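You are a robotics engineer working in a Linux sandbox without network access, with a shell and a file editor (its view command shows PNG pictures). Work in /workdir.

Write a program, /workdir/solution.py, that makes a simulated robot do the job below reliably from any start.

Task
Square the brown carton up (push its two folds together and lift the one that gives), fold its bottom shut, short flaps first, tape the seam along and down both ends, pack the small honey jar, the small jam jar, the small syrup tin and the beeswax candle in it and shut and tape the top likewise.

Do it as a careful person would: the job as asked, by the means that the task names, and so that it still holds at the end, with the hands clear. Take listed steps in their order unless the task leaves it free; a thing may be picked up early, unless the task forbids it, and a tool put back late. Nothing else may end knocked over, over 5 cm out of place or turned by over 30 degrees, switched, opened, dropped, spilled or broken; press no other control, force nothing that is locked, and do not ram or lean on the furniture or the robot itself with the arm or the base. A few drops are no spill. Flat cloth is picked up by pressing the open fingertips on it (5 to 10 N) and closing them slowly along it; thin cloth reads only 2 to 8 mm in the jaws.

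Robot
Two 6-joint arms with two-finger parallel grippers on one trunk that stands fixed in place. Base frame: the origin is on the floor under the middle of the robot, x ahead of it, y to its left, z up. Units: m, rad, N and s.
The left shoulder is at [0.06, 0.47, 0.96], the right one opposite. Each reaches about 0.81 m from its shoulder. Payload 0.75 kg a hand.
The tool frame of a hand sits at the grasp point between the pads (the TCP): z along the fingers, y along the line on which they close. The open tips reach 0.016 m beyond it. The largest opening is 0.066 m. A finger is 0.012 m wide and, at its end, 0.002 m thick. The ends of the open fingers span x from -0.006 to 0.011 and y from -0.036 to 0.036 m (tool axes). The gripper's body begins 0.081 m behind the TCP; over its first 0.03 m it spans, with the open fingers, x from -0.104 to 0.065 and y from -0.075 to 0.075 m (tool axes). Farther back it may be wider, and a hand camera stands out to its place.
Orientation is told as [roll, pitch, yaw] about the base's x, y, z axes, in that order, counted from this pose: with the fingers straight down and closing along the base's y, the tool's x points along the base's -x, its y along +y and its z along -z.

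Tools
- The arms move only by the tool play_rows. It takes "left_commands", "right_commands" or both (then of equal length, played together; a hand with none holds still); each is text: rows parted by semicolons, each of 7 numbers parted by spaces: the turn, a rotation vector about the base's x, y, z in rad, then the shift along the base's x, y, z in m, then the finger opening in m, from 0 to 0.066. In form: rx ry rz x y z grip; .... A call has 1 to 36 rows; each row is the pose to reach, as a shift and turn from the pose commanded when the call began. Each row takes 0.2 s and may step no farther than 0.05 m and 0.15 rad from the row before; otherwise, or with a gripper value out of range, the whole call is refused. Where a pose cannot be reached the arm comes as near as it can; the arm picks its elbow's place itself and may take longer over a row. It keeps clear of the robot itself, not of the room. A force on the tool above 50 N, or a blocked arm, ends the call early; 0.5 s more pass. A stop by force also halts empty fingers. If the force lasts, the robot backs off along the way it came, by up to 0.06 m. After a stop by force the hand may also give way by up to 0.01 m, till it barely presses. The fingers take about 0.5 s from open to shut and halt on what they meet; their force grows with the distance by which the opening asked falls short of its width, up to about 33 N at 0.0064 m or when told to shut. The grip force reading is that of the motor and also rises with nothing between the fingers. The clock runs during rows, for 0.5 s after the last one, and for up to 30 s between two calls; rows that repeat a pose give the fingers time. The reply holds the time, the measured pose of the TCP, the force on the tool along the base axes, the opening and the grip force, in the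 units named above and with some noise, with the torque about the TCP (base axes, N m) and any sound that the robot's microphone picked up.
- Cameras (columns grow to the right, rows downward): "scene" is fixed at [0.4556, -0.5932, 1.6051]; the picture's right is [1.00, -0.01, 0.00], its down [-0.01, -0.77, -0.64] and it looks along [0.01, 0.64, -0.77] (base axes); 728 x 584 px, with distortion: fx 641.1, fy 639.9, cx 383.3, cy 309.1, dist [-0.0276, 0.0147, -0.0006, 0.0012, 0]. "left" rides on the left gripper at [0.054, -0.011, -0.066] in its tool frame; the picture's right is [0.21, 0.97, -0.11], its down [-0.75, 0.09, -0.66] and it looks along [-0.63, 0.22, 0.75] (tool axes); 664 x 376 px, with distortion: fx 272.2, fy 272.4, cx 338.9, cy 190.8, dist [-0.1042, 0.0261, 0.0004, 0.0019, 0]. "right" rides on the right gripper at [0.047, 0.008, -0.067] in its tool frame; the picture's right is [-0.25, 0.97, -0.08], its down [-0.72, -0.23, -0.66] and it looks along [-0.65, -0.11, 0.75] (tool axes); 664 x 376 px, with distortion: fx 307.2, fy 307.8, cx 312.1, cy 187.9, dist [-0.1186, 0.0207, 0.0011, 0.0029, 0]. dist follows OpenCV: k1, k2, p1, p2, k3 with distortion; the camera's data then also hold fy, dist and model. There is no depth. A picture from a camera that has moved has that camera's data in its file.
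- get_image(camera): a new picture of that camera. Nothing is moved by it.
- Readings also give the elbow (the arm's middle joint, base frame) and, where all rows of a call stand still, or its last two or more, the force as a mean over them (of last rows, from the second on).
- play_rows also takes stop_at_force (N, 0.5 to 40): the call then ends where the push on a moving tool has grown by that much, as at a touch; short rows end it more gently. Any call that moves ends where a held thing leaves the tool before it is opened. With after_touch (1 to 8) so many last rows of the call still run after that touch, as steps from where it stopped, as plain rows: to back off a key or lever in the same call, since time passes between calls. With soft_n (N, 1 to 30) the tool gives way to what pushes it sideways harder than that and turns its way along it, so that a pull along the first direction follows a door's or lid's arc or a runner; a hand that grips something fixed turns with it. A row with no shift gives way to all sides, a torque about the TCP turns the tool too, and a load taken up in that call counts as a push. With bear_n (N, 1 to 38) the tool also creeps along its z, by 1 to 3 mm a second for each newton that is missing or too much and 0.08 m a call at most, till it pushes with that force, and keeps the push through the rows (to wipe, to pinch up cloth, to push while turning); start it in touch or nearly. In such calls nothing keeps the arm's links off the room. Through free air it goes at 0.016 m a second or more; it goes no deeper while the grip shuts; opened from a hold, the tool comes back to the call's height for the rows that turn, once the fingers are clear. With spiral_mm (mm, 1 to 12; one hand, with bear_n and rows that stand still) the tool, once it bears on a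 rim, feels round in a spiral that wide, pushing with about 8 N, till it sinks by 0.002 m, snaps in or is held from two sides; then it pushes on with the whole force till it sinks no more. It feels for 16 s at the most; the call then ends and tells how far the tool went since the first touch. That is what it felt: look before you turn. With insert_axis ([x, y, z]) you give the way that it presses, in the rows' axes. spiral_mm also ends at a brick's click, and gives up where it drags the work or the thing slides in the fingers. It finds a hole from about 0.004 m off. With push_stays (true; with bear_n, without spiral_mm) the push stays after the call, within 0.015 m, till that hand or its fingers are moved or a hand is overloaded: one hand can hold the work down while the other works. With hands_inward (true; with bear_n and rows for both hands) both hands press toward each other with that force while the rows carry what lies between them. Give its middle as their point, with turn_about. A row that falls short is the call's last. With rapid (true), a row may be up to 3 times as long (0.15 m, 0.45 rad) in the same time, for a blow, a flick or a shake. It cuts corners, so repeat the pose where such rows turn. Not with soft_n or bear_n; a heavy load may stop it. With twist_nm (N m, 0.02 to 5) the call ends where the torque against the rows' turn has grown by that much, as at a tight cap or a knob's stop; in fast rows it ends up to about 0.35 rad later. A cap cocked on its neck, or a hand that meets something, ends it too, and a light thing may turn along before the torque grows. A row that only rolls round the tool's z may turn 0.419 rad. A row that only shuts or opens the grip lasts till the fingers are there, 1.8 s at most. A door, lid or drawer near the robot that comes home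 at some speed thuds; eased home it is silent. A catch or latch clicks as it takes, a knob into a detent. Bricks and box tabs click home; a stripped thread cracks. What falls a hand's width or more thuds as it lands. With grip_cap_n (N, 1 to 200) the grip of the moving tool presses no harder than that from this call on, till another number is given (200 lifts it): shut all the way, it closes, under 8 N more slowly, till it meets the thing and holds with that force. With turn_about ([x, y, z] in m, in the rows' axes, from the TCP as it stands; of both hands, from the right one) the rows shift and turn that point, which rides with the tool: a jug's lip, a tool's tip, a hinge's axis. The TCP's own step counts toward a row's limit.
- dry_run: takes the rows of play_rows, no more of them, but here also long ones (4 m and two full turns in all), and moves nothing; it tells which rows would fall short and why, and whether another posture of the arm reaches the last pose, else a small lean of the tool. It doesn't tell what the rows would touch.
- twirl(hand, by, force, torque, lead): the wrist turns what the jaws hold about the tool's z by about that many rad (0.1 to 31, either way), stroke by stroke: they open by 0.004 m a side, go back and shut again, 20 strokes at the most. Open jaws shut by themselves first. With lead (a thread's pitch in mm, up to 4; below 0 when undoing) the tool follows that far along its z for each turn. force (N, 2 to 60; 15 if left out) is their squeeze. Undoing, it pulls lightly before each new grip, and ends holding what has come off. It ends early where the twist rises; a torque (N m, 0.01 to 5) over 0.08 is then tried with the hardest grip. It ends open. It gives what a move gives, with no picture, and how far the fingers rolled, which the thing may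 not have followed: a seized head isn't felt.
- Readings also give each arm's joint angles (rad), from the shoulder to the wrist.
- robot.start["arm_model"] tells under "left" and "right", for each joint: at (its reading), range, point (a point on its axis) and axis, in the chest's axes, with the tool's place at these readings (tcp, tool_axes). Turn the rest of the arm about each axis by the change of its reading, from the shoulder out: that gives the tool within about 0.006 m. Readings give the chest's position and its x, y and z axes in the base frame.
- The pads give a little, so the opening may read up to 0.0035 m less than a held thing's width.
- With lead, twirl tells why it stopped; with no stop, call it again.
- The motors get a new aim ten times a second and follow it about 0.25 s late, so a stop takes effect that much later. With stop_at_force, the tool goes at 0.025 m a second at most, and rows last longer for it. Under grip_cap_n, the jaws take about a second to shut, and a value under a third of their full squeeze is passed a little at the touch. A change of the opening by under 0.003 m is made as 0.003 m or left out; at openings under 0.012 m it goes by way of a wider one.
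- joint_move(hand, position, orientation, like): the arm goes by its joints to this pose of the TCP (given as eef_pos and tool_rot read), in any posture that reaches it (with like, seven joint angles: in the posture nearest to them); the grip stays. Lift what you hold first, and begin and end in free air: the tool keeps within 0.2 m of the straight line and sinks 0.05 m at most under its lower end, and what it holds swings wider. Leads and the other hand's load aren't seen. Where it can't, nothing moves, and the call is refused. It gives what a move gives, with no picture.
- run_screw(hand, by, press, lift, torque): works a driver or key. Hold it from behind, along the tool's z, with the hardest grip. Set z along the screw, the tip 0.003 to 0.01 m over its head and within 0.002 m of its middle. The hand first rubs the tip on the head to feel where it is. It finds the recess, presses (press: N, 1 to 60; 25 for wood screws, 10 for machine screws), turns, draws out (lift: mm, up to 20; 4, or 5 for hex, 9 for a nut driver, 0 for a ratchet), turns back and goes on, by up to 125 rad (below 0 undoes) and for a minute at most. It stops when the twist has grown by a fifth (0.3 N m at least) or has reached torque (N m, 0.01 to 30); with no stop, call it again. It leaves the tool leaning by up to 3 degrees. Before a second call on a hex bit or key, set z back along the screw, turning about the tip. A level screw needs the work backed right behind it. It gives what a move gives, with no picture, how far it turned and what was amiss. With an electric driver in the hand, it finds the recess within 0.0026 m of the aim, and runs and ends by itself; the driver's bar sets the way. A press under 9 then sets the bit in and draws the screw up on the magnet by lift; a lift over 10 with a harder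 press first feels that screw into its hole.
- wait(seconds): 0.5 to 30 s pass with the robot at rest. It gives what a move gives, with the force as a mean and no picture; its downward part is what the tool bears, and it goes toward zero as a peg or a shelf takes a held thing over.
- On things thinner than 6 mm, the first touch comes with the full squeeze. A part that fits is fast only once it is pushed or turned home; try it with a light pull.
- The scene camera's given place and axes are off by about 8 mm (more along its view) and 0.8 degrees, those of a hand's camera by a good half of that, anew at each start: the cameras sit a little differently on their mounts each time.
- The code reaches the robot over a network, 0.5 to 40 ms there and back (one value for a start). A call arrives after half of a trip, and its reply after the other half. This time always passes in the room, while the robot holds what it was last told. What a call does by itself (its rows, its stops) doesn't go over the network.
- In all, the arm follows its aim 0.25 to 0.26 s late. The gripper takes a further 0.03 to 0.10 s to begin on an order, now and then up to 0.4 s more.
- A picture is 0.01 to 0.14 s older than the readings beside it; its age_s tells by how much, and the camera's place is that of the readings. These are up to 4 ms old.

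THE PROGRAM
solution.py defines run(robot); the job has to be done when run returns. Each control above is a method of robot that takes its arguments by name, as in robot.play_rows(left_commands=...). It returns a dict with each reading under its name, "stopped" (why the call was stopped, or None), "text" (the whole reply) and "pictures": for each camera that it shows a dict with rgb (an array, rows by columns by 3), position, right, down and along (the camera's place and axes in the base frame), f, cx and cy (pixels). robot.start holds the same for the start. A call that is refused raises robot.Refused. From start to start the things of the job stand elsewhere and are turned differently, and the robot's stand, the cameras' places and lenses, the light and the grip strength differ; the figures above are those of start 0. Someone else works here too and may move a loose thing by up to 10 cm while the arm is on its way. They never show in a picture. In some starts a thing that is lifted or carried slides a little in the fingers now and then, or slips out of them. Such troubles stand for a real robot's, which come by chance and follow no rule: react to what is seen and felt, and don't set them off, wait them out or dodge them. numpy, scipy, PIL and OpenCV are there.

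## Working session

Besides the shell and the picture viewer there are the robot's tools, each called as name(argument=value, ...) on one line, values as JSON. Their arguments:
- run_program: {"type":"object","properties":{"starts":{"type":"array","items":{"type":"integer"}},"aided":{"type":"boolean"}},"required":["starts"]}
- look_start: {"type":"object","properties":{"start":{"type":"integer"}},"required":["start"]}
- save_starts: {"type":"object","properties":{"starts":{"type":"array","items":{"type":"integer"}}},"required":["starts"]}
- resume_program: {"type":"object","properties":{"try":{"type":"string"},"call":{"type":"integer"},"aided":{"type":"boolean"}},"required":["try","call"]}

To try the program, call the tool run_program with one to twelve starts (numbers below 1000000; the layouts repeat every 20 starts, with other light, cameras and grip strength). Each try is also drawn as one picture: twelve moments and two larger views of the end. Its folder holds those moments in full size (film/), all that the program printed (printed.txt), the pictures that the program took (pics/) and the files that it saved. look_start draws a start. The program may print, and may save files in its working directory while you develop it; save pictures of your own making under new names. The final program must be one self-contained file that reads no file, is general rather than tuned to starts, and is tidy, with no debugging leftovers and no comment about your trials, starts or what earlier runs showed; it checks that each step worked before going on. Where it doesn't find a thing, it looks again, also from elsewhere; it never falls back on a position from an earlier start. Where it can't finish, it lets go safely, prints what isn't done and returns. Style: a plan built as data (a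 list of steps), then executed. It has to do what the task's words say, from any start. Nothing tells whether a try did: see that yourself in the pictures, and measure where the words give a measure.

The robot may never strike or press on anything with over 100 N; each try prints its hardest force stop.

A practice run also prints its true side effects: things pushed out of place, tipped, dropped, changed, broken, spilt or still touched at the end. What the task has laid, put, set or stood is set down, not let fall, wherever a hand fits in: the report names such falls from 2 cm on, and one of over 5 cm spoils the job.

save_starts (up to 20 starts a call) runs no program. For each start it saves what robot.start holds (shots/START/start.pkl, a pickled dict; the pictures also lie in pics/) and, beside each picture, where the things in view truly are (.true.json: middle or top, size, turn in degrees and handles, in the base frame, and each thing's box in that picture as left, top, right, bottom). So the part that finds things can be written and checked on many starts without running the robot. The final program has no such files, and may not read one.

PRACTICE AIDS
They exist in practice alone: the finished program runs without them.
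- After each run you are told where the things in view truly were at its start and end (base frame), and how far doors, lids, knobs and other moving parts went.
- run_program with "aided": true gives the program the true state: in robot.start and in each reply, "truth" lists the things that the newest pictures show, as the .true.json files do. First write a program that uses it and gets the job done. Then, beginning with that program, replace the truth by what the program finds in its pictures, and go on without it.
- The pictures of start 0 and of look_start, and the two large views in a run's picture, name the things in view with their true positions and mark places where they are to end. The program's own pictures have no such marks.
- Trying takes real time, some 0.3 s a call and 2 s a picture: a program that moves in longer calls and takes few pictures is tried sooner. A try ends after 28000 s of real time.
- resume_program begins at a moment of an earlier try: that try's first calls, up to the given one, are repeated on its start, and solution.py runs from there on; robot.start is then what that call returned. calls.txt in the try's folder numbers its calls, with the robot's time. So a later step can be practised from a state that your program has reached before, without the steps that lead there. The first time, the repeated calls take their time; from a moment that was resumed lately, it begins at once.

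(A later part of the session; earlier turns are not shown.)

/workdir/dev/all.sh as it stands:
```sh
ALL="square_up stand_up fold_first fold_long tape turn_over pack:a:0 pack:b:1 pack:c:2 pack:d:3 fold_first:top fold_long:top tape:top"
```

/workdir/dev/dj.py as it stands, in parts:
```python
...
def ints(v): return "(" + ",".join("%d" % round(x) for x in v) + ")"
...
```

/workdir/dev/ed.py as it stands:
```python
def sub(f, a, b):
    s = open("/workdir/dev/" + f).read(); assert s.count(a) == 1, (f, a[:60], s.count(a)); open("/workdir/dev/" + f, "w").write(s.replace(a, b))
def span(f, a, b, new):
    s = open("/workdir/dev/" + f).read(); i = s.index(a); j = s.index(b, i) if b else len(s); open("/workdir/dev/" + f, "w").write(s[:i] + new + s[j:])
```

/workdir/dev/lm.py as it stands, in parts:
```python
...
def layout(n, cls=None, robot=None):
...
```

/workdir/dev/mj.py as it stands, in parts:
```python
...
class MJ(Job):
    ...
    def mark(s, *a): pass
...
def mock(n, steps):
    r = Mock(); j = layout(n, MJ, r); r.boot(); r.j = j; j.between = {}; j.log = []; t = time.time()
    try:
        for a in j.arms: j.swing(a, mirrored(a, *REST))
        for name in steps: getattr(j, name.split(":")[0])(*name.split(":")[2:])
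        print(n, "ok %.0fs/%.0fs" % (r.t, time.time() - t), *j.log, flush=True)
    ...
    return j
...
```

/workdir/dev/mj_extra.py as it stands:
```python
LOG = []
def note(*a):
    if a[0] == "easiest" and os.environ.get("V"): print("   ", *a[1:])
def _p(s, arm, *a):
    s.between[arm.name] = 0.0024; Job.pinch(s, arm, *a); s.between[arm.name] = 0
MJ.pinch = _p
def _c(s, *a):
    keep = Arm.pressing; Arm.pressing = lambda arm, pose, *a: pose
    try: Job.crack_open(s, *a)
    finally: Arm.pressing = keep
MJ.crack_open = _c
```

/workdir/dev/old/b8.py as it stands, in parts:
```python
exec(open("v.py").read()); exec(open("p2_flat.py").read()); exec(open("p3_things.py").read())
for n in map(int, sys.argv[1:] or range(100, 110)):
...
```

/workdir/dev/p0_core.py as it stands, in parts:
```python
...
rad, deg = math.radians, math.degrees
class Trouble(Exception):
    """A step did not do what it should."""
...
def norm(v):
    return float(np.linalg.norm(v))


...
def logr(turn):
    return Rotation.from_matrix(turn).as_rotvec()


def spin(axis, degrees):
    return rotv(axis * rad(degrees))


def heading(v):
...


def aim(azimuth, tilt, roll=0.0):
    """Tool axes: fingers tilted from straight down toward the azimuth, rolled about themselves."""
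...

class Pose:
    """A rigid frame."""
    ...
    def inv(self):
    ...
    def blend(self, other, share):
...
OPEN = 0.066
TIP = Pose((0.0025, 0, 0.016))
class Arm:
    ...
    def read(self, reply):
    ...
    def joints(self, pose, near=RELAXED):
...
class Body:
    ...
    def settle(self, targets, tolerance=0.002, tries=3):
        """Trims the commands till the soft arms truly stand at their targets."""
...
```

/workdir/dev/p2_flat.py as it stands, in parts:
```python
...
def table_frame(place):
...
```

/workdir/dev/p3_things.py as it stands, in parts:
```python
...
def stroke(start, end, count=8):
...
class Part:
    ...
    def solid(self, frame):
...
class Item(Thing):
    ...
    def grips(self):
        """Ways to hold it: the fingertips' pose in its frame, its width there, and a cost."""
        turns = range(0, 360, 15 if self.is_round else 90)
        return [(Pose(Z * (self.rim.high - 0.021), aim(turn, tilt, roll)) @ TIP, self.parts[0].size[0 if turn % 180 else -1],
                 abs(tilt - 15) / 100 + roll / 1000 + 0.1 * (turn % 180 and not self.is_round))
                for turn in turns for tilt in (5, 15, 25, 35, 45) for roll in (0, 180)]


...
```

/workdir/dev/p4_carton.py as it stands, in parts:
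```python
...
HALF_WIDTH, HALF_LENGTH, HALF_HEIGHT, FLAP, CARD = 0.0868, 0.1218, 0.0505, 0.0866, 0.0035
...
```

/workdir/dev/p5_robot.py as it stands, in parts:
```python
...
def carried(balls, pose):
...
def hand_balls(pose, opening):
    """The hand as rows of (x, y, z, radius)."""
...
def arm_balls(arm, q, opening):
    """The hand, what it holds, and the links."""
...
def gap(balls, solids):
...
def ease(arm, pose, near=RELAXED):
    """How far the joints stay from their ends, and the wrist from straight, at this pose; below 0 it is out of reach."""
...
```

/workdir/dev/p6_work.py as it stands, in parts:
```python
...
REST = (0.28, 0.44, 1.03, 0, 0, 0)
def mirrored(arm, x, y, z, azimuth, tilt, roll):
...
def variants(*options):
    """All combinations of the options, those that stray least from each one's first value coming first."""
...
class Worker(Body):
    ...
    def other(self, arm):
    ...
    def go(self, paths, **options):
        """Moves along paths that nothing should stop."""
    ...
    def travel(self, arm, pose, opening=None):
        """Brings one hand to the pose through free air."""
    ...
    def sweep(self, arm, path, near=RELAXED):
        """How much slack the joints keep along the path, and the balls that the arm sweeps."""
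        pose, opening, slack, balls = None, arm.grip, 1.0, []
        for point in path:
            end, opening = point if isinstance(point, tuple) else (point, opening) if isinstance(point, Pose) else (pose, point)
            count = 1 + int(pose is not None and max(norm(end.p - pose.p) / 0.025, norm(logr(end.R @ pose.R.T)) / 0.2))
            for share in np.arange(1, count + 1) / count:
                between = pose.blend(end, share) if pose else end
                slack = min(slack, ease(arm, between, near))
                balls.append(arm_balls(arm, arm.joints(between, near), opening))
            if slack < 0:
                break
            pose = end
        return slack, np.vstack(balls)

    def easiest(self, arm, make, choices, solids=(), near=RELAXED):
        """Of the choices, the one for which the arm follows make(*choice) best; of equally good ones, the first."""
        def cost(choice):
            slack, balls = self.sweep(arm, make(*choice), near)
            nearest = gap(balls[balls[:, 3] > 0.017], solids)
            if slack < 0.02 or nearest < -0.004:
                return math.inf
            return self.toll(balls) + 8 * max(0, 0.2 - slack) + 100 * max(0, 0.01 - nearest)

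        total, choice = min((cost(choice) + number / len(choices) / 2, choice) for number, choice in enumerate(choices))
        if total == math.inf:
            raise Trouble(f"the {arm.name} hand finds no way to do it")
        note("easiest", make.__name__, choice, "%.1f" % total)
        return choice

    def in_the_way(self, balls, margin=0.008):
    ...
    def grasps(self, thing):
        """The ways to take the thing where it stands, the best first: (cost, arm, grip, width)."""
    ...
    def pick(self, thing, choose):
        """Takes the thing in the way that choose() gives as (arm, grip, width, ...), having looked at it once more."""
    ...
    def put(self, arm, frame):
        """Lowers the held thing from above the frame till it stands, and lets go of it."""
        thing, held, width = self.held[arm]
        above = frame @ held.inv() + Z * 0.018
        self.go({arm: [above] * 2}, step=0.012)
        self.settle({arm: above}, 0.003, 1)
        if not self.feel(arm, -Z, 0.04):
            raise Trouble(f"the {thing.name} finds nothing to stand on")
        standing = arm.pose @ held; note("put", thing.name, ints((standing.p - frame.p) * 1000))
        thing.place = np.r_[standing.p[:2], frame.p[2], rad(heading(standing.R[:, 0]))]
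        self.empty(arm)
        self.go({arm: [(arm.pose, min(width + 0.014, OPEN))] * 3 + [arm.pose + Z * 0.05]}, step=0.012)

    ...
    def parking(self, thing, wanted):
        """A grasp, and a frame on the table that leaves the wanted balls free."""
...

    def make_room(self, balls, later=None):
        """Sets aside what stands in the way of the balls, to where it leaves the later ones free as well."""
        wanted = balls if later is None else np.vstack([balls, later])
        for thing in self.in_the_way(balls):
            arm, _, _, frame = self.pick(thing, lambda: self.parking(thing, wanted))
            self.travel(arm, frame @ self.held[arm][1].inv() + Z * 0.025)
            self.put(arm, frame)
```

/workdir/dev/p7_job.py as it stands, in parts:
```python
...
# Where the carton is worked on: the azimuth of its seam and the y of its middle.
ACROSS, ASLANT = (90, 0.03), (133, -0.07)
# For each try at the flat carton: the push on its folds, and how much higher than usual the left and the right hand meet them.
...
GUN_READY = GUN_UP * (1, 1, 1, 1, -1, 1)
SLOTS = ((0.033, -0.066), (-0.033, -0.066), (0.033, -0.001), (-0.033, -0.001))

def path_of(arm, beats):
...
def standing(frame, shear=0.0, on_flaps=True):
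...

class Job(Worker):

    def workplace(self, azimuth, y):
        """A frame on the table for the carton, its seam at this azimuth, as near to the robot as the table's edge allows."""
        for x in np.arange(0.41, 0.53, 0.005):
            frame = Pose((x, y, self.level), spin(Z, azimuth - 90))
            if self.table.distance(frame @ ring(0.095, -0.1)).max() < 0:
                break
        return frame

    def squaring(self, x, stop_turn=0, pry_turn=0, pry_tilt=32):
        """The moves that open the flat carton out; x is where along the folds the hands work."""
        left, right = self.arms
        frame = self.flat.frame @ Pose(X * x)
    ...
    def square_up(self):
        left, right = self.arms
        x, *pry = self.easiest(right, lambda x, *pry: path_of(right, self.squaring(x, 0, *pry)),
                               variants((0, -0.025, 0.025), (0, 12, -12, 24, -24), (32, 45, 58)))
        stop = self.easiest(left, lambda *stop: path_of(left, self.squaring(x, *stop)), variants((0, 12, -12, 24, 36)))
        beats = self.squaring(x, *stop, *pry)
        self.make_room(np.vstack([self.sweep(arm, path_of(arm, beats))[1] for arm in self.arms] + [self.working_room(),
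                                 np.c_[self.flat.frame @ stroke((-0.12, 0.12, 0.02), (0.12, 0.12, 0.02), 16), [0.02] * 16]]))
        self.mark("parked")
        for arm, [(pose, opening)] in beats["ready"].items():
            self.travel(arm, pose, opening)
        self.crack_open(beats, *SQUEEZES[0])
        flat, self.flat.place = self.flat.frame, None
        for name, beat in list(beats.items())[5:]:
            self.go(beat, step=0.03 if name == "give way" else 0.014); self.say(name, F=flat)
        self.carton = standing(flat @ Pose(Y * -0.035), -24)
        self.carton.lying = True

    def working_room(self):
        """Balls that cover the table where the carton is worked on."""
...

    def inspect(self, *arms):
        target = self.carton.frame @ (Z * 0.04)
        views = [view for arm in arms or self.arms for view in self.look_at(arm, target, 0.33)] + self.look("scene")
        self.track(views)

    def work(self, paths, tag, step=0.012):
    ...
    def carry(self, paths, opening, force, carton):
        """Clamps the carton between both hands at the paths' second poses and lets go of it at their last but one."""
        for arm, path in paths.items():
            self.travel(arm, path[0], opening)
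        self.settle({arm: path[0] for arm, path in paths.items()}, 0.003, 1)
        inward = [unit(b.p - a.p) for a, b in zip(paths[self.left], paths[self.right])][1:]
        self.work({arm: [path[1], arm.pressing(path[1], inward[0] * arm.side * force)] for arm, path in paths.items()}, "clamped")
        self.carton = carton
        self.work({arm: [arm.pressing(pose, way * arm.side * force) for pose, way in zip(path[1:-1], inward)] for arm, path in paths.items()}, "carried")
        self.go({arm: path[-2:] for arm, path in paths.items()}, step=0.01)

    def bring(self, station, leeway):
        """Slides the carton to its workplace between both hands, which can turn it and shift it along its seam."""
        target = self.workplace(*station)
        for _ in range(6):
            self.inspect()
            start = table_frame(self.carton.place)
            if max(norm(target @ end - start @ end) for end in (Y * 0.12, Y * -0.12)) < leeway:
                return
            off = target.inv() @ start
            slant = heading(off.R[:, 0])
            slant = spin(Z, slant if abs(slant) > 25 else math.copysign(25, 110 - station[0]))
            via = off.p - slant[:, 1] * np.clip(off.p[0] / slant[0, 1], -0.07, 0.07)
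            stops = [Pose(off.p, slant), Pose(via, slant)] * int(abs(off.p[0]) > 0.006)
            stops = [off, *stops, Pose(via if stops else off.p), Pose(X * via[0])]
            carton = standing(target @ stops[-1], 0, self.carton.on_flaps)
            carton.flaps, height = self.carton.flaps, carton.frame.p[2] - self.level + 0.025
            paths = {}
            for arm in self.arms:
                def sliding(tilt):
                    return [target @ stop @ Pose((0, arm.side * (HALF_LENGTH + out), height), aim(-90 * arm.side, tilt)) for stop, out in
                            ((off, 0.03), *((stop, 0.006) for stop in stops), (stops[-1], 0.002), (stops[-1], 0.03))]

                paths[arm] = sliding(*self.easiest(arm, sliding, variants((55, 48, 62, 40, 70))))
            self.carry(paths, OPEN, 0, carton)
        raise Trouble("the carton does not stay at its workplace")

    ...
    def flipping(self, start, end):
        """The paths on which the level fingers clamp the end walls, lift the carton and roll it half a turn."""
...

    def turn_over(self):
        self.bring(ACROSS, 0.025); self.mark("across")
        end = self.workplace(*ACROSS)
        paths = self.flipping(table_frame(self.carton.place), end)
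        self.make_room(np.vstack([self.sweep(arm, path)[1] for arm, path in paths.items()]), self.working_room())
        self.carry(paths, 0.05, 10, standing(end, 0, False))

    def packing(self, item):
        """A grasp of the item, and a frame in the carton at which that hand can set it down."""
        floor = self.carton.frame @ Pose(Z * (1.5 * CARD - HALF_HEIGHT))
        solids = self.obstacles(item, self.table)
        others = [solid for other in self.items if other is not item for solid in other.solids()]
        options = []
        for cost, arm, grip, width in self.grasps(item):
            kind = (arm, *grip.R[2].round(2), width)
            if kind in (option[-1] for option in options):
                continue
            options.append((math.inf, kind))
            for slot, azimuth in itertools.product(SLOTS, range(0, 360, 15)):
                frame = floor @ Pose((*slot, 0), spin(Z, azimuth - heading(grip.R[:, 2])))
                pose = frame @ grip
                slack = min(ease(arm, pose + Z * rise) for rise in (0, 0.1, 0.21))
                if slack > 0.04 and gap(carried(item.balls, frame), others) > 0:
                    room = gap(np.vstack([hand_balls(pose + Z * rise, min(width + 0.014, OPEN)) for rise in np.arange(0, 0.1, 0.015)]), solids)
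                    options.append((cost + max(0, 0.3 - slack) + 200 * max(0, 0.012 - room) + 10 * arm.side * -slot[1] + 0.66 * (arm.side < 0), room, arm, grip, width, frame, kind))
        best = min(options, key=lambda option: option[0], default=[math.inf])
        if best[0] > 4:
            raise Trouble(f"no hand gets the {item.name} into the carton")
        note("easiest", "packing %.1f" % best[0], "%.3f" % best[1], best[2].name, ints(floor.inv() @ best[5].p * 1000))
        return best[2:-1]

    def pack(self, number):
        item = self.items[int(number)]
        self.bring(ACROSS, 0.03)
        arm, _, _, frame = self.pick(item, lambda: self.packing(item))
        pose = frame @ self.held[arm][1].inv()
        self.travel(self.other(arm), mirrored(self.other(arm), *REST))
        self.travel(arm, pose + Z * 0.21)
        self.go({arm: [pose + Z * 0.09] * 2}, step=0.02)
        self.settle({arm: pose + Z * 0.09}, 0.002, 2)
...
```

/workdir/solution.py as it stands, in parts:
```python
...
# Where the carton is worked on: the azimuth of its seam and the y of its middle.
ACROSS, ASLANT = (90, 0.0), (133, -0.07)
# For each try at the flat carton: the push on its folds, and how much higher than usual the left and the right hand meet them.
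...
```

```bash
cd /workdir/dev; cat > /tmp/e.py <<'E'
from ed import *
f="p7_job.py"
span(f,"                def sliding(tilt):","            self.carry(paths, OPEN, 0",'''                def sliding(tilt, lean):
                    hand = spin(-Y, lean) @ aim(-90 * arm.side, tilt)
                    return [target @ stop @ Pose((0, arm.side * (HALF_LENGTH + out), height), hand) for stop, out in
                            ((off, 0.03), *((stop, 0.006) for stop in stops), (stops[-1], 0.002), (stops[-1], 0.03))]

                paths[arm] = sliding(*self.easiest(arm, sliding, variants((55, 48, 40), (0, 15, -15, 30))))
''')
sub(f,"self.level + 0.025\n","self.level + 0.018\n")
f="p6_work.py"
span(f,"        pose, opening, slack, balls = None","    def easiest",'''        pose, q, opening, slack, balls = None, None, arm.grip, 1.0, []
        for point in path:
            end, opening = point if isinstance(point, tuple) else (point, opening) if isinstance(point, Pose) else (pose, point)
            count = 1 + int(pose is not None and max(norm(end.p - pose.p) / 0.025, norm(logr(end.R @ pose.R.T)) / 0.2))
            for share in np.arange(1, count + 1) / count:
                between = pose.blend(end, share) if pose else end
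                last, q = q, arm.joints(between, near)
                slack = min(slack, ease(arm, between, near), 1 - np.abs(q - last).max() if pose else 1)
                balls.append(arm_balls(arm, q, opening))
            if slack < 0:
                break
            pose = end
        return slack, np.vstack(balls)

''')
E
PYTHONPATH=. python3 /tmp/e.py
cat > /tmp/f2.py <<'E'
exec(open("/workdir/dev/mj.py").read().split("if __name__")[0])
j = layout(1); it = j.items[1]
for wx, wy in ((0.41,0.03),(0.41,0.0),(0.45,0.03),(0.45,0.0),(0.45,0.05)):
  j.carton = standing(Pose((wx,wy,j.level)),0,False); floor = j.carton.frame @ Pose(Z*(1.5*CARD-HALF_HEIGHT))
  for arm in j.arms:
    out=[]
    for slot in SLOTS:
      for full in (0,1):
        solids = j.carton.solids() + full*[s for o in SLOTS if o!=slot for p in j.items[0].parts for s in [p.solid(floor@Pose((*o,0)))]]
        best=(-1,)
        for tilt,roll,az in itertools.product((5,15,25,35,45),(0,180),range(-180,180,15)):
            pose = floor @ Pose((*slot, it.rim.high-0.021), aim(az,tilt,roll)) @ TIP
            sl = min(ease(arm,pose+Z*r) for r in (0,0.1,0.2))
            if sl>0.04:
                room = gap(np.vstack([hand_balls(pose + Z * r, 0.062) for r in np.arange(0, 0.1, 0.015)]), solids)
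                best=max(best,(round(room,3),az,tilt,roll))
        out.append("%d@%s"%(best[0]*1000,ints(best[1:])))
    print(wx,wy,arm.name[0],*out)
E
python3 /tmp/f2.py
```

```text
0.41 0.03 l 10@(-60,35,0) -4@(-45,25,180) 12@(-120,45,180) -9@(-120,25,180) 5@(-45,35,0) -3@(-30,25,0) 7@(-135,15,180) 2@(-135,15,180)
0.41 0.03 r -3@(-30,25,0) -11@(60,15,180) -3@(-135,5,180) -3@(-135,5,180) 5@(45,35,0) -9@(45,25,0) 3@(120,25,0) -12@(105,25,0)
0.41 0.0 l 10@(-60,35,0) -10@(-45,35,180) 12@(-120,45,180) -12@(-105,25,0) 5@(-45,35,0) -3@(-30,25,0) 7@(-135,15,180) 2@(-135,15,180)
0.41 0.0 r 7@(-45,15,180) 1@(-45,15,180) 7@(-135,15,180) 1@(-135,15,180) 5@(45,35,0) -7@(0,25,0) 7@(135,15,180) 1@(135,15,180)
0.45 0.03 l 12@(-60,45,180) -13@(-75,45,180) 12@(-120,45,180) -12@(-105,25,0) 5@(-45,35,0) -3@(-30,25,0) 7@(-135,15,180) 2@(-135,15,180)
0.45 0.03 r -11@(60,15,180) -11@(60,15,180) -11@(120,15,180) -11@(120,15,180) 5@(45,35,0) -17@(90,35,180) -10@(105,35,0) -12@(105,25,0)
0.45 0.0 l 12@(-60,45,180) -13@(-75,45,180) -6@(-105,45,0) -13@(-75,25,180) 5@(-45,35,0) -3@(-30,25,0) 3@(-120,25,0) -12@(-30,15,180)
0.45 0.0 r -3@(-30,25,0) -11@(60,15,180) -3@(-135,5,180) -3@(-135,5,180) 5@(45,35,0) -9@(45,25,0) 3@(120,25,0) -12@(105,25,0)
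0.45 0.05 l 10@(-60,35,0) -9@(-45,25,0) 12@(-120,45,180) -12@(-30,15,180) 5@(-45,35,0) -3@(-30,25,0) 7@(-135,15,180) 2@(-135,15,180)
0.45 0.05 r -13@(15,25,0) -13@(15,25,0) -11@(120,15,180) -11@(120,15,180) 5@(45,35,0) -17@(75,35,0) -10@(105,35,0) -15@(75,25,0)
```

```bash
cd /workdir/dev; cat > /tmp/f2.py <<'E'
exec(open("/workdir/dev/mj.py").read().split("if __name__")[0])
j = layout(1); it = j.items[1]
def ev(wx,wy,sx,yd,ys,depth):
  j.carton = standing(Pose((wx,wy,j.level)),0,False); floor = j.carton.frame @ Pose(Z*(1.5*CARD-HALF_HEIGHT)); out=[]
  SL=((sx,yd),(-sx,yd),(sx,ys),(-sx,ys))
  for arm,slot in zip((j.left,j.left,j.right,j.right),SL):
        walls=j.carton.solids(); items = [s for o in SL if o!=slot for p in j.items[0].parts for s in [p.solid(floor@Pose((*o,0)))]]
        best=(-1,0,0)
        for tilt,roll,az in itertools.product((10,15,20,25,30),(0,180),range(-180,180,15)):
            pose = floor @ Pose((*slot, it.rim.high-depth), aim(az,tilt,roll)) @ TIP
            if az*arm.side<0 and min(ease(arm,pose+Z*r) for r in (0,0.19))>0.04:
                B=np.vstack([hand_balls(pose + Z * r, 0.060) for r in np.arange(0, 0.08, 0.02)]); a,b=gap(B,walls),gap(B,items)
                best=max(best,(round(min(a,b+0.003),3),a,b,az,tilt,roll))
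        out.append("%d/%d@%s"%(best[1]*1000,best[2]*1000,ints(best[3:])))
  print(wx,wy,sx,yd,ys,depth,*out)
for wx,wy in ((0.41,0.0),(0.43,0.0)):
  for sx,yd in ((0.033,-0.066),(0.037,-0.075),(0.033,-0.08),(0.04,-0.08)):
    for depth in (0.010,0.004): ev(wx,wy,sx,yd,0.005,depth)
E
python3 /tmp/f2.py
```

```text
0.41 0.0 0.033 -0.066 0.005 0.01 12/-2@(-45,30,0) -10/-3@(-105,30,0) 3/0@(45,25,0) 7/8@(135,15,180)
0.41 0.0 0.033 -0.066 0.005 0.004 14/2@(-45,30,0) -10/-3@(-105,30,0) 14/2@(45,30,0) 14/2@(135,30,0)
0.41 0.0 0.037 -0.075 0.005 0.01 6/1@(-45,30,0) -11/5@(-90,30,180) 5/3@(30,30,0) 7/11@(135,20,180)
0.41 0.0 0.037 -0.075 0.005 0.004 2/4@(-60,30,0) -11/6@(-90,30,0) 10/6@(45,30,0) 10/6@(135,30,0)
0.41 0.0 0.033 -0.08 0.005 0.01 0/-3@(-60,30,0) -10/-3@(-105,30,0) 9/2@(30,30,0) 7/8@(135,15,180)
0.41 0.0 0.033 -0.08 0.005 0.004 0/0@() -10/-3@(-105,30,0) 11/6@(30,30,0) 14/2@(135,30,0)
0.41 0.0 0.04 -0.08 0.005 0.01 0/0@() -14/10@(-90,25,180) 5/5@(45,30,0) 5/13@(135,25,180)
0.41 0.0 0.04 -0.08 0.005 0.004 0/0@() -14/11@(-90,25,0) 7/9@(45,30,0) 7/9@(135,30,0)
0.43 0.0 0.033 -0.066 0.005 0.01 6/-3@(-60,30,0) -10/-3@(-105,30,0) 3/0@(45,25,0) 3/-2@(120,25,0)
0.43 0.0 0.033 -0.066 0.005 0.004 0/0@() -12/0@(-75,25,180) 14/2@(45,30,0) 6/0@(120,30,0)
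0.43 0.0 0.037 -0.075 0.005 0.01 0/0@() -11/5@(-90,30,180) 5/3@(30,30,0) 8/1@(135,30,0)
0.43 0.0 0.037 -0.075 0.005 0.004 0/0@() -11/6@(-90,30,0) 10/6@(45,30,0) 2/4@(120,30,0)
0.43 0.0 0.033 -0.08 0.005 0.01 0/0@() -12/0@(-75,25,180) 9/2@(30,30,0) 3/-2@(120,25,0)
0.43 0.0 0.033 -0.08 0.005 0.004 0/0@() -12/0@(-75,25,180) 11/6@(30,30,0) 6/0@(120,30,0)
0.43 0.0 0.04 -0.08 0.005 0.01 0/0@() -14/10@(-90,30,180) 5/5@(45,30,0) 5/5@(135,30,0)
0.43 0.0 0.04 -0.08 0.005 0.004 0/0@() -14/11@(-90,30,180) 7/9@(45,30,0) 7/9@(135,30,0)
```

```bash
cd /workdir/dev; cat > /tmp/e.py <<'E'
from ed import *
f="p7_job.py"
sub(f,"ACROSS, ASLANT = (90, 0.03), (133, -0.07)","ACROSS, ASLANT = (90, 0.0), (133, -0.07)")
sub(f,"SLOTS = ((0.033, -0.066), (-0.033, -0.066), (0.033, -0.001), (-0.033, -0.001))","# Places in the carton that the left short flap passes when it is folded in.\nSLOTS = ((0.036, -0.07), (-0.036, -0.07), (0.036, 0.003), (-0.036, 0.003))")
sub(f,'''        for arm, path in paths.items():
            self.travel(arm, path[0], opening)
        self.settle(''','''        self.make_room(np.vstack([self.sweep(arm, path)[1] for arm, path in paths.items()]), self.working_room())
        for arm, path in paths.items():
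            self.travel(arm, path[0], opening)
        self.settle(''')
span(f,"    def turn_over",None,'''    def turn_over(self):
        self.bring(ACROSS, 0.025); self.mark("across")
        end = self.workplace(*ACROSS)
        self.carry(self.flipping(table_frame(self.carton.place), end), 0.05, 10, standing(end, 0, False))

    def packing(self, item, slots):
        """A grasp of the item, and a frame in one of the slots at which that hand can set it down."""
        floor = self.carton.frame @ Pose(Z * (1.5 * CARD - HALF_HEIGHT))
        walls = self.carton.solids()
        others = [part.solid(floor @ place) for other, place in self.packed.items() for part in other.parts]
        kinds = {(arm, *grip.R[2].round(2), width): (cost, arm, grip, width) for cost, arm, grip, width in self.grasps(item)[::-1]}
        options = []
        for (cost, arm, grip, width), slot, azimuth in itertools.product(kinds.values(), slots, range(0, 360, 15)):
            place = Pose((*slot, 0), spin(Z, azimuth - heading(grip.R[:, 2])))
            pose = floor @ place @ grip
            slack = min(ease(arm, pose + Z * rise) for rise in (0, 0.1, 0.21))
            if slack > 0.04 and gap(carried(item.balls, floor @ place), others) > 0:
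                balls = np.vstack([hand_balls(pose + Z * rise, width + 0.008) for rise in np.arange(0, 0.1, 0.015)])
                room = min(gap(balls, walls), gap(balls, others) + 0.005)
                options.append((cost + max(0, 0.3 - slack) + 200 * max(0, 0.012 - room), room, arm, grip, width, floor, place))
        best = min(options, key=lambda option: option[0], default=[math.inf])
        if best[0] > 4:
            raise Trouble(f"no hand gets the {item.name} into the carton")
        note("easiest", "packing %.1f" % best[0], "%.3f" % best[1], best[2].name, ints(best[6].p * 1000))
        return best[2:]

    def pack(self, number):
        item = self.items[int(number)]
        self.bring((90, math.copysign(0.045, item.place[1])), 0.025)
        arm, _, _, floor, place = self.pick(item, lambda: self.packing(item, SLOTS[:2] if len(self.packed) < 2 else SLOTS))
        pose = floor @ place @ self.held[arm][1].inv()
        self.travel(self.other(arm), mirrored(self.other(arm), *REST))
        self.travel(arm, pose + Z * 0.21)
        self.go({arm: [pose + Z * 0.09] * 2}, step=0.02)
        self.settle({arm: pose + Z * 0.09}, 0.002, 2)
        self.put(arm, floor @ place)
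        self.packed[item], item.place = place, None
        self.go({arm: [pose + Z * 0.18]})
''')
sub(f,'''class Job(Worker):
''','''class Job(Worker):

    def __init__(self, robot):
        super().__init__(robot)
        self.packed = {}
''')
sub("p3_things.py","self.rim.high - 0.021","self.rim.high - 0.01")
sub("p3_things.py","(5, 15, 25, 35, 45)","(5, 15, 22, 30, 42)")
sub("p6_work.py","min(width + 0.014, OPEN)","min(width + 0.01, OPEN)")
E
PYTHONPATH=. python3 /tmp/e.py; . ./all.sh; (V=1 python3 mj.py "$ALL" $(seq 0 9) > /tmp/a.txt 2>&1 & V=1 python3 mj.py "$ALL" $(seq 10 19) > /tmp/b.txt 2>&1; wait); cat /tmp/a.txt /tmp/b.txt | awk '/^    packing/{p=p" "$2"/"$3*1000 substr($4,1,1)} /^[0-9A-Z]/{print substr($0,1,$2=="ok"?16:170),p; p=""}'
```

```text
0 ok 781s/15s ho  0.3/11l 1.9/4r 0.8/9l 2.0/3r
1 fold_long:top the left hand finds no way to do it ['fold_long:233', 'bring:194', 'easiest:177'] jam(47,22)(56,32) syr(36,24)(32,36) can(49,-32)(56,-34) tap(51,-49)(51,-  0.3/11r 2.0/3l 0.9/9l 1.7/5r
2 fold_long:top the left hand finds no way to do it ['fold_long:233', 'bring:194', 'easiest:177'] hon(53,17)(61,18) syr(36,23)(32,36) tap(37,-52)(37,-52) hon(61,18)(45,-3  0.3/11l 1.8/4r 0.8/9l 1.7/5r
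3 fold_long:top the left hand finds no way to do it ['fold_long:233', 'bring:194', 'easiest:177'] hon(55,-18)(58,-42) can(48,-19)(49,-45) tap(58,-31)(58,-31) hon(58,-42)(  0.3/11r 2.0/3l 0.8/9l 1.8/5r
4 fold_long:top the left hand finds no way to do it ['fold_long:233', 'bring:194', 'easiest:177'] hon(52,-23)(59,-28) syr(47,38)(53,44) can(35,-26)(35,-37) tap(48,-41)(48  0.3/11r 2.0/3l 0.7/9l 2.2/2r
5 fold_long:top the left hand finds no way to do it ['fold_long:233', 'bring:194', 'easiest:177'] jam(39,18)(50,32) tap(40,-54)(39,-54) hon(50,-43)(45,-12) jam(50,32)(37,  0.3/11r 2.0/3l 0.7/9l 2.2/2r
6 fold_long:top the left hand finds no way to do it ['fold_long:233', 'bring:194', 'easiest:177'] jam(53,-22)(49,-40) syr(41,32)(29,33) tap(59,-35)(59,-35) hon(68,-19)(45  0.5/11r 1.8/4r 0.7/9l 1.3/7l
7 fold_long:top the left hand finds no way to do it ['fold_long:233', 'bring:194', 'easiest:177'] hon(35,25)(29,26) jam(48,26)(56,29) tap(52,-48)(52,-48) hon(29,26)(45,-3  0.3/11l 2.0/3l 0.9/9r 1.7/4r
8 fold_long:top the left hand finds no way to do it ['fold_long:233', 'bring:194', 'easiest:177'] hon(37,-32)(32,-37) syr(60,22)(58,38) tap(45,-45)(45,-45) hon(32,-37)(45  0.3/11r 2.0/3l 0.7/9l 1.7/5r
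9 fold_long:top the left hand finds no way to do it ['fold_long:233', 'bring:194', 'easiest:177'] hon(39,23)(50,33) jam(47,24)(61,26) syr(37,-34)(31,-42) tap(48,-53)(48,-  0.3/11l 2.0/3l 0.9/9r 1.7/4r
10 fold_long:top the left hand finds no way to do it ['fold_long:233', 'bring:194', 'easiest:177'] jam(33,31)(31,36) can(38,-32)(31,-37) tap(41,-48)(41,-48) hon(55,-33)(4  0.3/11r 2.0/3l 0.7/9l 1.8/5r
11 fold_long:top the left hand finds no way to do it ['fold_long:233', 'bring:194', 'easiest:177'] hon(37,-36)(32,-40) syr(48,29)(52,32) can(44,16)(56,24) tap(39,-53)(39,  0.3/11r 1.9/4r 0.8/9l 1.6/5l
12 pack:d:3 no hand gets the candle into the carton ['pack:395', 'pick:216', '<lambda>:395', 'packing:388'] hon(60,18)(62,23) syr(47,-34)(58,-37) tap(60,-52)(60,-52) hon(  0.4/11l 2.4/4r 0.9/9r
13 fold_long:top the left hand finds no way to do it ['fold_long:233', 'bring:194', 'easiest:177'] hon(37,-34)(31,-39) can(45,25)(49,38) tap(50,-50)(50,-50) hon(31,-39)(4  0.3/11r 2.0/4r 1.0/9l 1.6/5l
14 fold_long:top the left hand finds no way to do it ['fold_long:233', 'bring:194', 'easiest:177'] syr(39,31)(32,36) tap(42,-42)(43,-43) hon(28,26)(45,-3) jam(54,-31)(37,  0.3/11l 1.8/4r 0.8/9l 1.7/5r
15 fold_long:top the left hand finds no way to do it ['fold_long:233', 'bring:194', 'easiest:177'] hon(36,-37)(34,-43) can(51,20)(56,26) tap(60,-53)(60,-53) hon(34,-43)(4  0.3/11r 2.2/3l 1.1/9r 1.6/5l
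16 fold_long:top the left hand finds no way to do it ['fold_long:233', 'bring:194', 'easiest:177'] jam(44,-29)(34,-37) syr(35,28)(31,35) tap(56,-40)(56,-41) hon(71,-22)(4  0.9/11r 1.8/4r 0.7/9l 1.3/7l
17 fold_long:top the left hand finds no way to do it ['fold_long:233', 'bring:194', 'easiest:177'] hon(54,20)(59,30) jam(36,-37)(37,-42) tap(54,-54)(54,-54) hon(59,30)(45  0.3/11l 1.8/4r 1.0/9r 1.7/5l
18 fold_long:top the left hand finds no way to do it ['fold_long:233', 'bring:194', 'easiest:177'] jam(40,-38)(44,-43) can(41,34)(49,33) tap(58,-48)(58,-48) hon(64,28)(45  0.3/11l 1.8/4r 0.9/9r 1.6/5l
19 fold_long:top the left hand finds no way to do it ['fold_long:233', 'bring:194', 'easiest:177'] hon(47,24)(50,33) jam(54,16)(64,29) can(41,-32)(35,-40) tap(45,-52)(45,  0.3/11l 2.0/3l 1.3/7r 1.8/5r
```

```bash
cd /workdir/dev; cat > /tmp/e.py <<'E'
from ed import *
f="p7_job.py"
sub(f,"variants((55, 48, 40), (0, 15, -15, 30))","variants((52, 42, 32), (0, 15, -15, 30))")
sub(f,"math.copysign(0.045, item.place[1])","math.copysign(self.workplace(*ACROSS).p[0] - 0.36, item.place[1])")
E
PYTHONPATH=. python3 /tmp/e.py; cat > m3 <<'E'
#!/bin/bash
cd /workdir/dev; . ./all.sh; (V=1 python3 mj.py "$ALL" $(seq 0 9) > /tmp/a.txt 2>&1 & V=1 python3 mj.py "$ALL" $(seq 10 19) > /tmp/b.txt 2>&1; wait); cat /tmp/a.txt /tmp/b.txt | awk '/^    packing/{p=p" "$3*1000 substr($4,1,1)} /^[0-9A-Z]/{if($2=="ok")printf "%s:%s; ",$1,p; else print "\n"substr($0,1,170),p; p=""}'
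E
chmod +x m3; ./m3
```

```text
0: 11l 4r 9l 5r; 1: 11r 3l 9l 5r; 2: 11l 4r 9l 5r; 3: 11r 3l 9l 5r; 4: 11r 3l 9l 5r; 5: 11r 3l 9l 5r; 
6 fold_long:top the left hand finds no way to do it ['fold_long:233', 'bring:194', 'easiest:177'] jam(53,-22)(49,-40) syr(41,32)(29,33) tap(59,-35)(59,-35) hon(68,-19)(45  11r 4r 9l 7l
7: 11l 3l 9r 4r; 8: 11r 3l 9l 5r; 9: 11l 3l 9r 4r; 10: 11r 3l 9l 5r; 
11 fold_long:top the left hand finds no way to do it ['fold_long:233', 'bring:194', 'easiest:177'] hon(37,-36)(32,-40) syr(48,29)(52,32) can(44,16)(56,24) tap(39,-53)(39,  11r 4r 9l 5l

12 pack:d:3 no hand gets the candle into the carton ['pack:395', 'pick:216', '<lambda>:395', 'packing:388'] hon(60,18)(62,23) syr(47,-34)(58,-37) tap(60,-52)(60,-52) hon(  11l 4r 9r

13 fold_long:top the left hand finds no way to do it ['fold_long:233', 'bring:194', 'easiest:177'] hon(37,-34)(31,-39) can(45,25)(49,38) tap(50,-50)(50,-50) hon(31,-39)(4  11r 4r 9l 5l
14: 11l 4r 9l 5r; 15: 11r 3l 9r 5l; 
16 fold_long:top the left hand finds no way to do it ['fold_long:233', 'bring:194', 'easiest:177'] jam(44,-29)(34,-37) syr(35,28)(31,35) tap(56,-40)(56,-41) hon(71,-22)(4  11r 4r 9l 7l

17 fold_long:top the left hand finds no way to do it ['fold_long:233', 'bring:194', 'easiest:177'] hon(54,20)(59,30) jam(36,-37)(37,-42) tap(54,-54)(54,-54) hon(59,30)(45  11l 4r 9r 5l

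18 fold_long:top the left hand finds no way to do it ['fold_long:233', 'bring:194', 'easiest:177'] jam(40,-38)(44,-43) can(41,34)(49,33) tap(58,-48)(58,-48) hon(64,28)(45  11l 4r 9r 5l
19: 11l 3l 7r 5r; 
```

```bash
cd /workdir/dev; cat > /tmp/e.py <<'E'
from ed import *
f="p7_job.py"
span(f,"            slant = heading(off","            stops = [Pose(off.p",'''            slant, most = heading(off.R[:, 0]), 0.14
            if abs(slant) < 25:
                slant, most = math.copysign(25, 110 - station[0]), 0.07
            slant = spin(Z, slant)
            via = off.p - slant[:, 1] * np.clip(off.p[0] / slant[0, 1], -most, most)
''')
E
PYTHONPATH=. python3 /tmp/e.py; cat > /tmp/f3.py <<'E'
exec(open("/workdir/dev/mj.py").read().split("if __name__")[0])
j = mock(12, "square_up stand_up fold_first fold_long tape turn_over pack:a:0 pack:b:1 pack:c:2".split()); it=j.items[3]
print(it.place, j.carton.place, j.leaflet.place)
for c,a,g,w in j.grasps(it)[:12]: print("%.2f"%c,a.name,ints([heading(g.R[:,2]), deg(math.acos(-g.R[2,2]))]), g.R[2,0]>0)
E
python3 /tmp/f3.py; . ./all.sh; python3 mj.py "$ALL" 6 17 | cut -c1-150
```

```text
12 ok 469s/9s hon(60,18)(62,23) syr(47,-34)(58,-37) tap(60,-52)(60,-52) hon(62,23)(49,2) jam(68,-38)(41,-16) syr(58,-37)(48,-9)
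[ 0.684  0.157  0.734 -1.065] [ 0.445 -0.09   0.734  0.   ] [ 0.794 -0.182  0.734 -0.227]
0.54 left (30,42) False
0.55 left (45,42) False
0.58 left (15,42) False
0.62 left (60,42) False
0.73 left (45,42) True
0.76 left (30,42) True
0.76 left (15,42) True
0.80 left (60,42) True
6 ok 693s/12s jam(53,-22)(49,-40) syr(41,32)(29,33) tap(59,-35)(59,-35) hon(68,-19)(45,-12) jam(49,-40)(37,-12) syr(29,33)(37,5) can(33,43)(45,5) tap(
17 ok 713s/13s hon(54,20)(59,30) jam(36,-37)(37,-42) tap(54,-54)(54,-54) hon(59,30)(45,-2) jam(37,-42)(37,-12) syr(60,-34)(45,-5) can(63,21)(37,5) tap
```

```bash
cd /workdir/dev; cat > /tmp/e.py <<'E'
from ed import *
f="p6_work.py"
span(f,"    def make_room",None,'''    def set_aside(self, thing, wanted):
        arm, _, _, frame = self.pick(thing, lambda: self.parking(thing, wanted))
        self.travel(arm, frame @ self.held[arm][1].inv() + Z * 0.025)
        self.put(arm, frame)
''')
f="p7_job.py"
sub(f,'''    def inspect(self''','''    def make_room(self, paths, *more):
        """Sets aside what stands in the way of the hands' paths, of more balls or of later work."""
        wanted = np.vstack([self.sweep(arm, path)[1] for arm, path in paths.items()] + [self.working_room(), *more])
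        for item in self.in_the_way(wanted):
            if item is not self.gun:
                self.set_aside(item, wanted)

    def inspect(self''')
span(f,"        self.make_room(np.vstack([self.sweep(arm, path_of","        self.mark(\"parked","""        self.make_room({arm: path_of(arm, beats) for arm in self.arms},
                       np.c_[self.flat.frame @ stroke((-0.12, 0.12, 0.02), (0.12, 0.12, 0.02), 16), [0.02] * 16])
""")
sub(f,"        self.make_room(np.vstack([self.sweep(arm, path)[1] for arm, path in paths.items()]), self.working_room())\n","        self.make_room(paths)\n")
sub(f,'''        arm, _, _, floor, place = self.pick(item, lambda: self.packing(item, SLOTS[:2] if len(self.packed) < 2 else SLOTS))
''','''        slots = SLOTS[:2] if len(self.packed) < 2 else SLOTS
        try:
            self.packing(item, slots)
        except Trouble:
            self.set_aside(item, self.working_room())
        arm, _, _, floor, place = self.pick(item, lambda: self.packing(item, slots))
''')
E
PYTHONPATH=. python3 /tmp/e.py; . ./all.sh; python3 mj.py "$ALL" 12 7| cut -c1-250; ./mkd survey $ALL
```

```text
12 ok 762s/15s hon(60,18)(62,23) syr(47,-34)(58,-37) tap(60,-52)(60,-52) hon(62,23)(49,2) jam(68,-38)(41,-16) syr(58,-37)(48,-9) can(68,16)(62,24) can(62,24)(42,9) tap(60,-52)(60,-52)
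7 ok 678s/14s hon(35,25)(29,26) jam(48,26)(56,29) tap(52,-48)(52,-48) hon(29,26)(45,-2) jam(56,29)(37,-2) syr(30,-39)(45,-5) can(56,-29)(37,-5) tap(52,-48)(52,-48)
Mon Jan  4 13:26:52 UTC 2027
```

resume_program(try="070_start27", call=122, aided=true)

```text
start 27: the program ran to its end; ended at 277 s after 50 calls; force stops 0; side effects: gift carton back bottom is still touched; gift carton front bottom is still touched; picture: runs/074_start27/film.png
truly, at the start (base frame, m): small honey jar middle [0.351, 0.247, 0.775], turned -174.0 degrees; brown carton inside top [0.392, 0.017, 0.829], turned -102.0 degrees; small jam jar middle [0.483, 0.26, 0.772], turned 170.0 degrees; small syrup tin middle [0.303, -0.389, 0.776], turned 125.0 degrees; beeswax candle middle [0.565, -0.293, 0.77], turned 32.0 degrees; brown carton left bottom flap middle [0.354, 0.061, 0.75], turned to 0.0 degrees (shut 90.0, open 0.0); brown carton front bottom flap middle [0.343, 0.027, 0.743], turned to 0.0 degrees (shut 90.0, open 0.0); brown carton left wall middle [0.442, 0.042, 0.75], turned to 2.0 degrees (shut 90.0, open 0.0); brown carton back bottom flap middle [0.308, -0.139, 0.752], turned to 0.0 degrees (shut 90.0, open 0.0); brown carton right bottom flap middle [0.305, -0.174, 0.746], turned to -0.0 degrees (shut 90.0, open 0.0); brown carton left top flap middle [0.53, 0.024, 0.75], turned to 0.0 degrees (shut 90.0, open 0.0); brown carton back wall middle [0.4, -0.158, 0.752], turned to 178.0 degrees (shut 90.0, open 0.0); brown carton front top flap middle [0.527, -0.011, 0.743], turned to 0.0 degrees (shut 90.0, open 0.0); brown carton right wall middle [0.393, -0.193, 0.746], turned to 2.0 degrees (shut 90.0, open 0.0); brown carton back top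 flap middle [0.492, -0.178, 0.752], turned to 0.0 degrees (shut 90.0, open 0.0); brown carton right top flap middle [0.481, -0.211, 0.746], turned to -0.0 degrees (shut 90.0, open 0.0)
truly, at the end (base frame, m): brown carton middle [0.414, -0.1, 0.874], turned -30.0 degrees; small honey jar middle [0.298, 0.271, 0.775], turned -174.0 degrees; brown carton inside top [0.452, -0.037, 0.938], turned -30.0 degrees; small syrup tin middle [0.303, -0.389, 0.776], turned 125.0 degrees; beeswax candle middle [0.565, -0.293, 0.77], turned 32.0 degrees; brown carton back bottom flap middle [0.483, 0.016, 1.002], turned to 16.3 degrees (shut 90.0, open 0.0); brown carton front bottom flap middle [0.409, -0.111, 0.967], turned to 13.8 degrees (shut 90.0, open 0.0); brown carton back wall middle [0.499, 0.046, 0.916], turned to 90.1 degrees (shut 90.0, open 0.0); brown carton left bottom flap middle [0.382, 0.001, 0.948], turned to 81.3 degrees (shut 90.0, open 0.0); brown carton right bottom flap middle [0.519, -0.078, 0.946], turned to 81.3 degrees (shut 90.0, open 0.0); brown carton back top flap middle [0.508, 0.062, 0.824], turned to 4.6 degrees (shut 90.0, open 0.0); brown carton left wall middle [0.352, 0.034, 0.896], turned to 89.9 degrees (shut 90.0, open 0.0); brown carton right wall middle [0.562, -0.088, 0.894], turned to 89.9 degrees (shut 90.0, open 0.0); brown carton front top flap middle [0.425, -0.079, 0.784], turned to 1.6 degrees (shut 90.0, open 0.0); brown carton left top flap middle [0.361, 0.054, 0.809], turned to -1.3 degrees (shut 90.0, open 0.0); brown carton right top flap middle [0.572, -0.069, 0.807], turned to 0.7 degrees (shut 90.0, open 0.0)
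truly, parts that move: brown carton left bottom flap turns from 90 (shut) to 0 (open) degrees: 0 at the start, 0 to 95.7 on the way, 81.3 at the end; brown carton front bottom flap turns from 90 (shut) to 0 (open) degrees: 0 at the start, -2.1 to 16.9 on the way, 13.8 at the end; brown carton left wall turns from 90 (shut) to 0 (open) degrees: 2 at the start, 2 to 90 on the way, 89.9 at the end; brown carton back bottom flap turns from 90 (shut) to 0 (open) degrees: 0 at the start, 0 to 40 on the way, 16.3 at the end; brown carton right bottom flap turns from 90 (shut) to 0 (open) degrees: -0 at the start, -0 to 110.5 on the way, 81.3 at the end; brown carton left top flap turns from 90 (shut) to 0 (open) degrees: 0 at the start, -1.3 to 0 on the way, -1.3 at the end; brown carton back wall turns from 90 (shut) to 0 (open) degrees: 178 at the start, 90 to 178 on the way, 90.1 at the end; brown carton front top flap turns from 90 (shut) to 0 (open) degrees: 0 at the start, -1.4 to 5.7 on the way, 1.6 at the end
resumed 070_start27 fold_first 0.0003
TROUBLE tape the move was stopped (stopped in row 3 (left hand): the arm was blocked (hand on something outside); the commanded pose is now the measured one) [1646, 1469, 1412, 1079, 1068, 1053]
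```

```bash
cd /workdir/dev; ./nt 74 -; grep easiest ../runs/074*/notes.txt
```

```text
== 074_start27
guess (1,-8,0) yaw0 sh0/-3 fl(0,84,0,0)/(0,96,0,0) dz-2
again 2 True ja0.82/71(2,-1)
picked jam jar left w0.051 score 0.82
feel [-1.2 -2.2 -1.1 -1.  -1.5  0.3] (0,1,4)
put jam jar (0,2,0)
clamped L(1,127,18) e(1,-1,0) F(-9,8,-1) R(2,-129,17) e(2,-1,-1) F(-7,-4,1) lb=86 lw=88 | (2,1,0) yaw-2 sh-3/-3
carried L(-1,125,15) e(-1,2,-3) F(2,16,0) R(-2,-131,13) e(-2,-7,-5) F(15,-13,-3) lb=84 lw=88 | (3,3,0) yaw-2 sh0/-2
guess (2,4,0) yaw-2 sh0/-1 fl(0,96,0,0)/(0,84,0,0) dz-2
MARK aslant call 31 t=232.8
pinch 0.0024 L(86,67,65) e(0,-1,1) F(1,11,2) lb=84 lw=88
short held L(89,67,65) e(2,-1,1) F(2,11,0) R(2,-91,57) e(4,-8,21) F(4,-10,21) lb=84 lw=88 rb=81 | (0,-3,0) yaw2 sh-1/-2
far 48 L(65,66,77) e(-12,-2,17) F(3,15,14) R(0,-74,41) e(2,9,6) F(-1,3,8) kb=25 fb=-2 lb=78 lw=87 rb=110 | (19,-2,0) yaw2 sh-1/-3
let go L(80,137,82) e(-1,-1,-1) F(-2,-9,-3) R(-91,0,35) e(0,0,0) F(-9,-1,-1) kb=19 kt=2 lb=77 lw=88 rb=88
far 45 L(72,3,106) e(33,-7,15) F(11,1,10) R(-88,1,36) e(0,1,-1) F(-10,0,2) kb=22 lb=78 lw=88 rb=88 | (-4,3,0) yaw-2 sh-1/-2
far 90 L(78,4,69) e(29,-24,66) F(9,-17,33) R(-96,0,30) e(-5,0,-5) F(-8,1,5) kb=23 kt=-4 ft=6 lb=78 lw=88 rb=88 | (4,3,0) yaw-2 sh-1/-2
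near 30 L(107,7,65) e(58,-21,61) F(23,1,34) R(-62,-1,108) e(-9,-3,-2) F(-34,-3,3) kb=24 kt=17 fb=2 lb=79 lw=88 rb=88 | (-25,4,0) yaw-4 sh-1/-2
near 90 L(125,8,64) e(75,-20,60) F(22,-2,35) R(-47,-4,55) e(-5,-5,17) F(-24,-6,31) kb=26 kt=16 lb=80 lw=88 rb=88 | (-39,11,0) yaw-7 sh-1/-2
MARK fold_long call 49 t=276.2
TEXT 50 stopped in row 3 (left hand): the arm was blocked (hand on something outside); the commanded pose is now the measured one
TROUBLE the move was stopped (stopped in row 3 (left hand): the arm was blocked (hand on something outside); the commanded pose is now the measured one)
easiest sliding (32, 0) 0.2
easiest sliding (52, 15) 0.0
easiest short (55, -12) 0.1
easiest near (20, 28) 0.0
easiest far (-103, 38) 0.0
```

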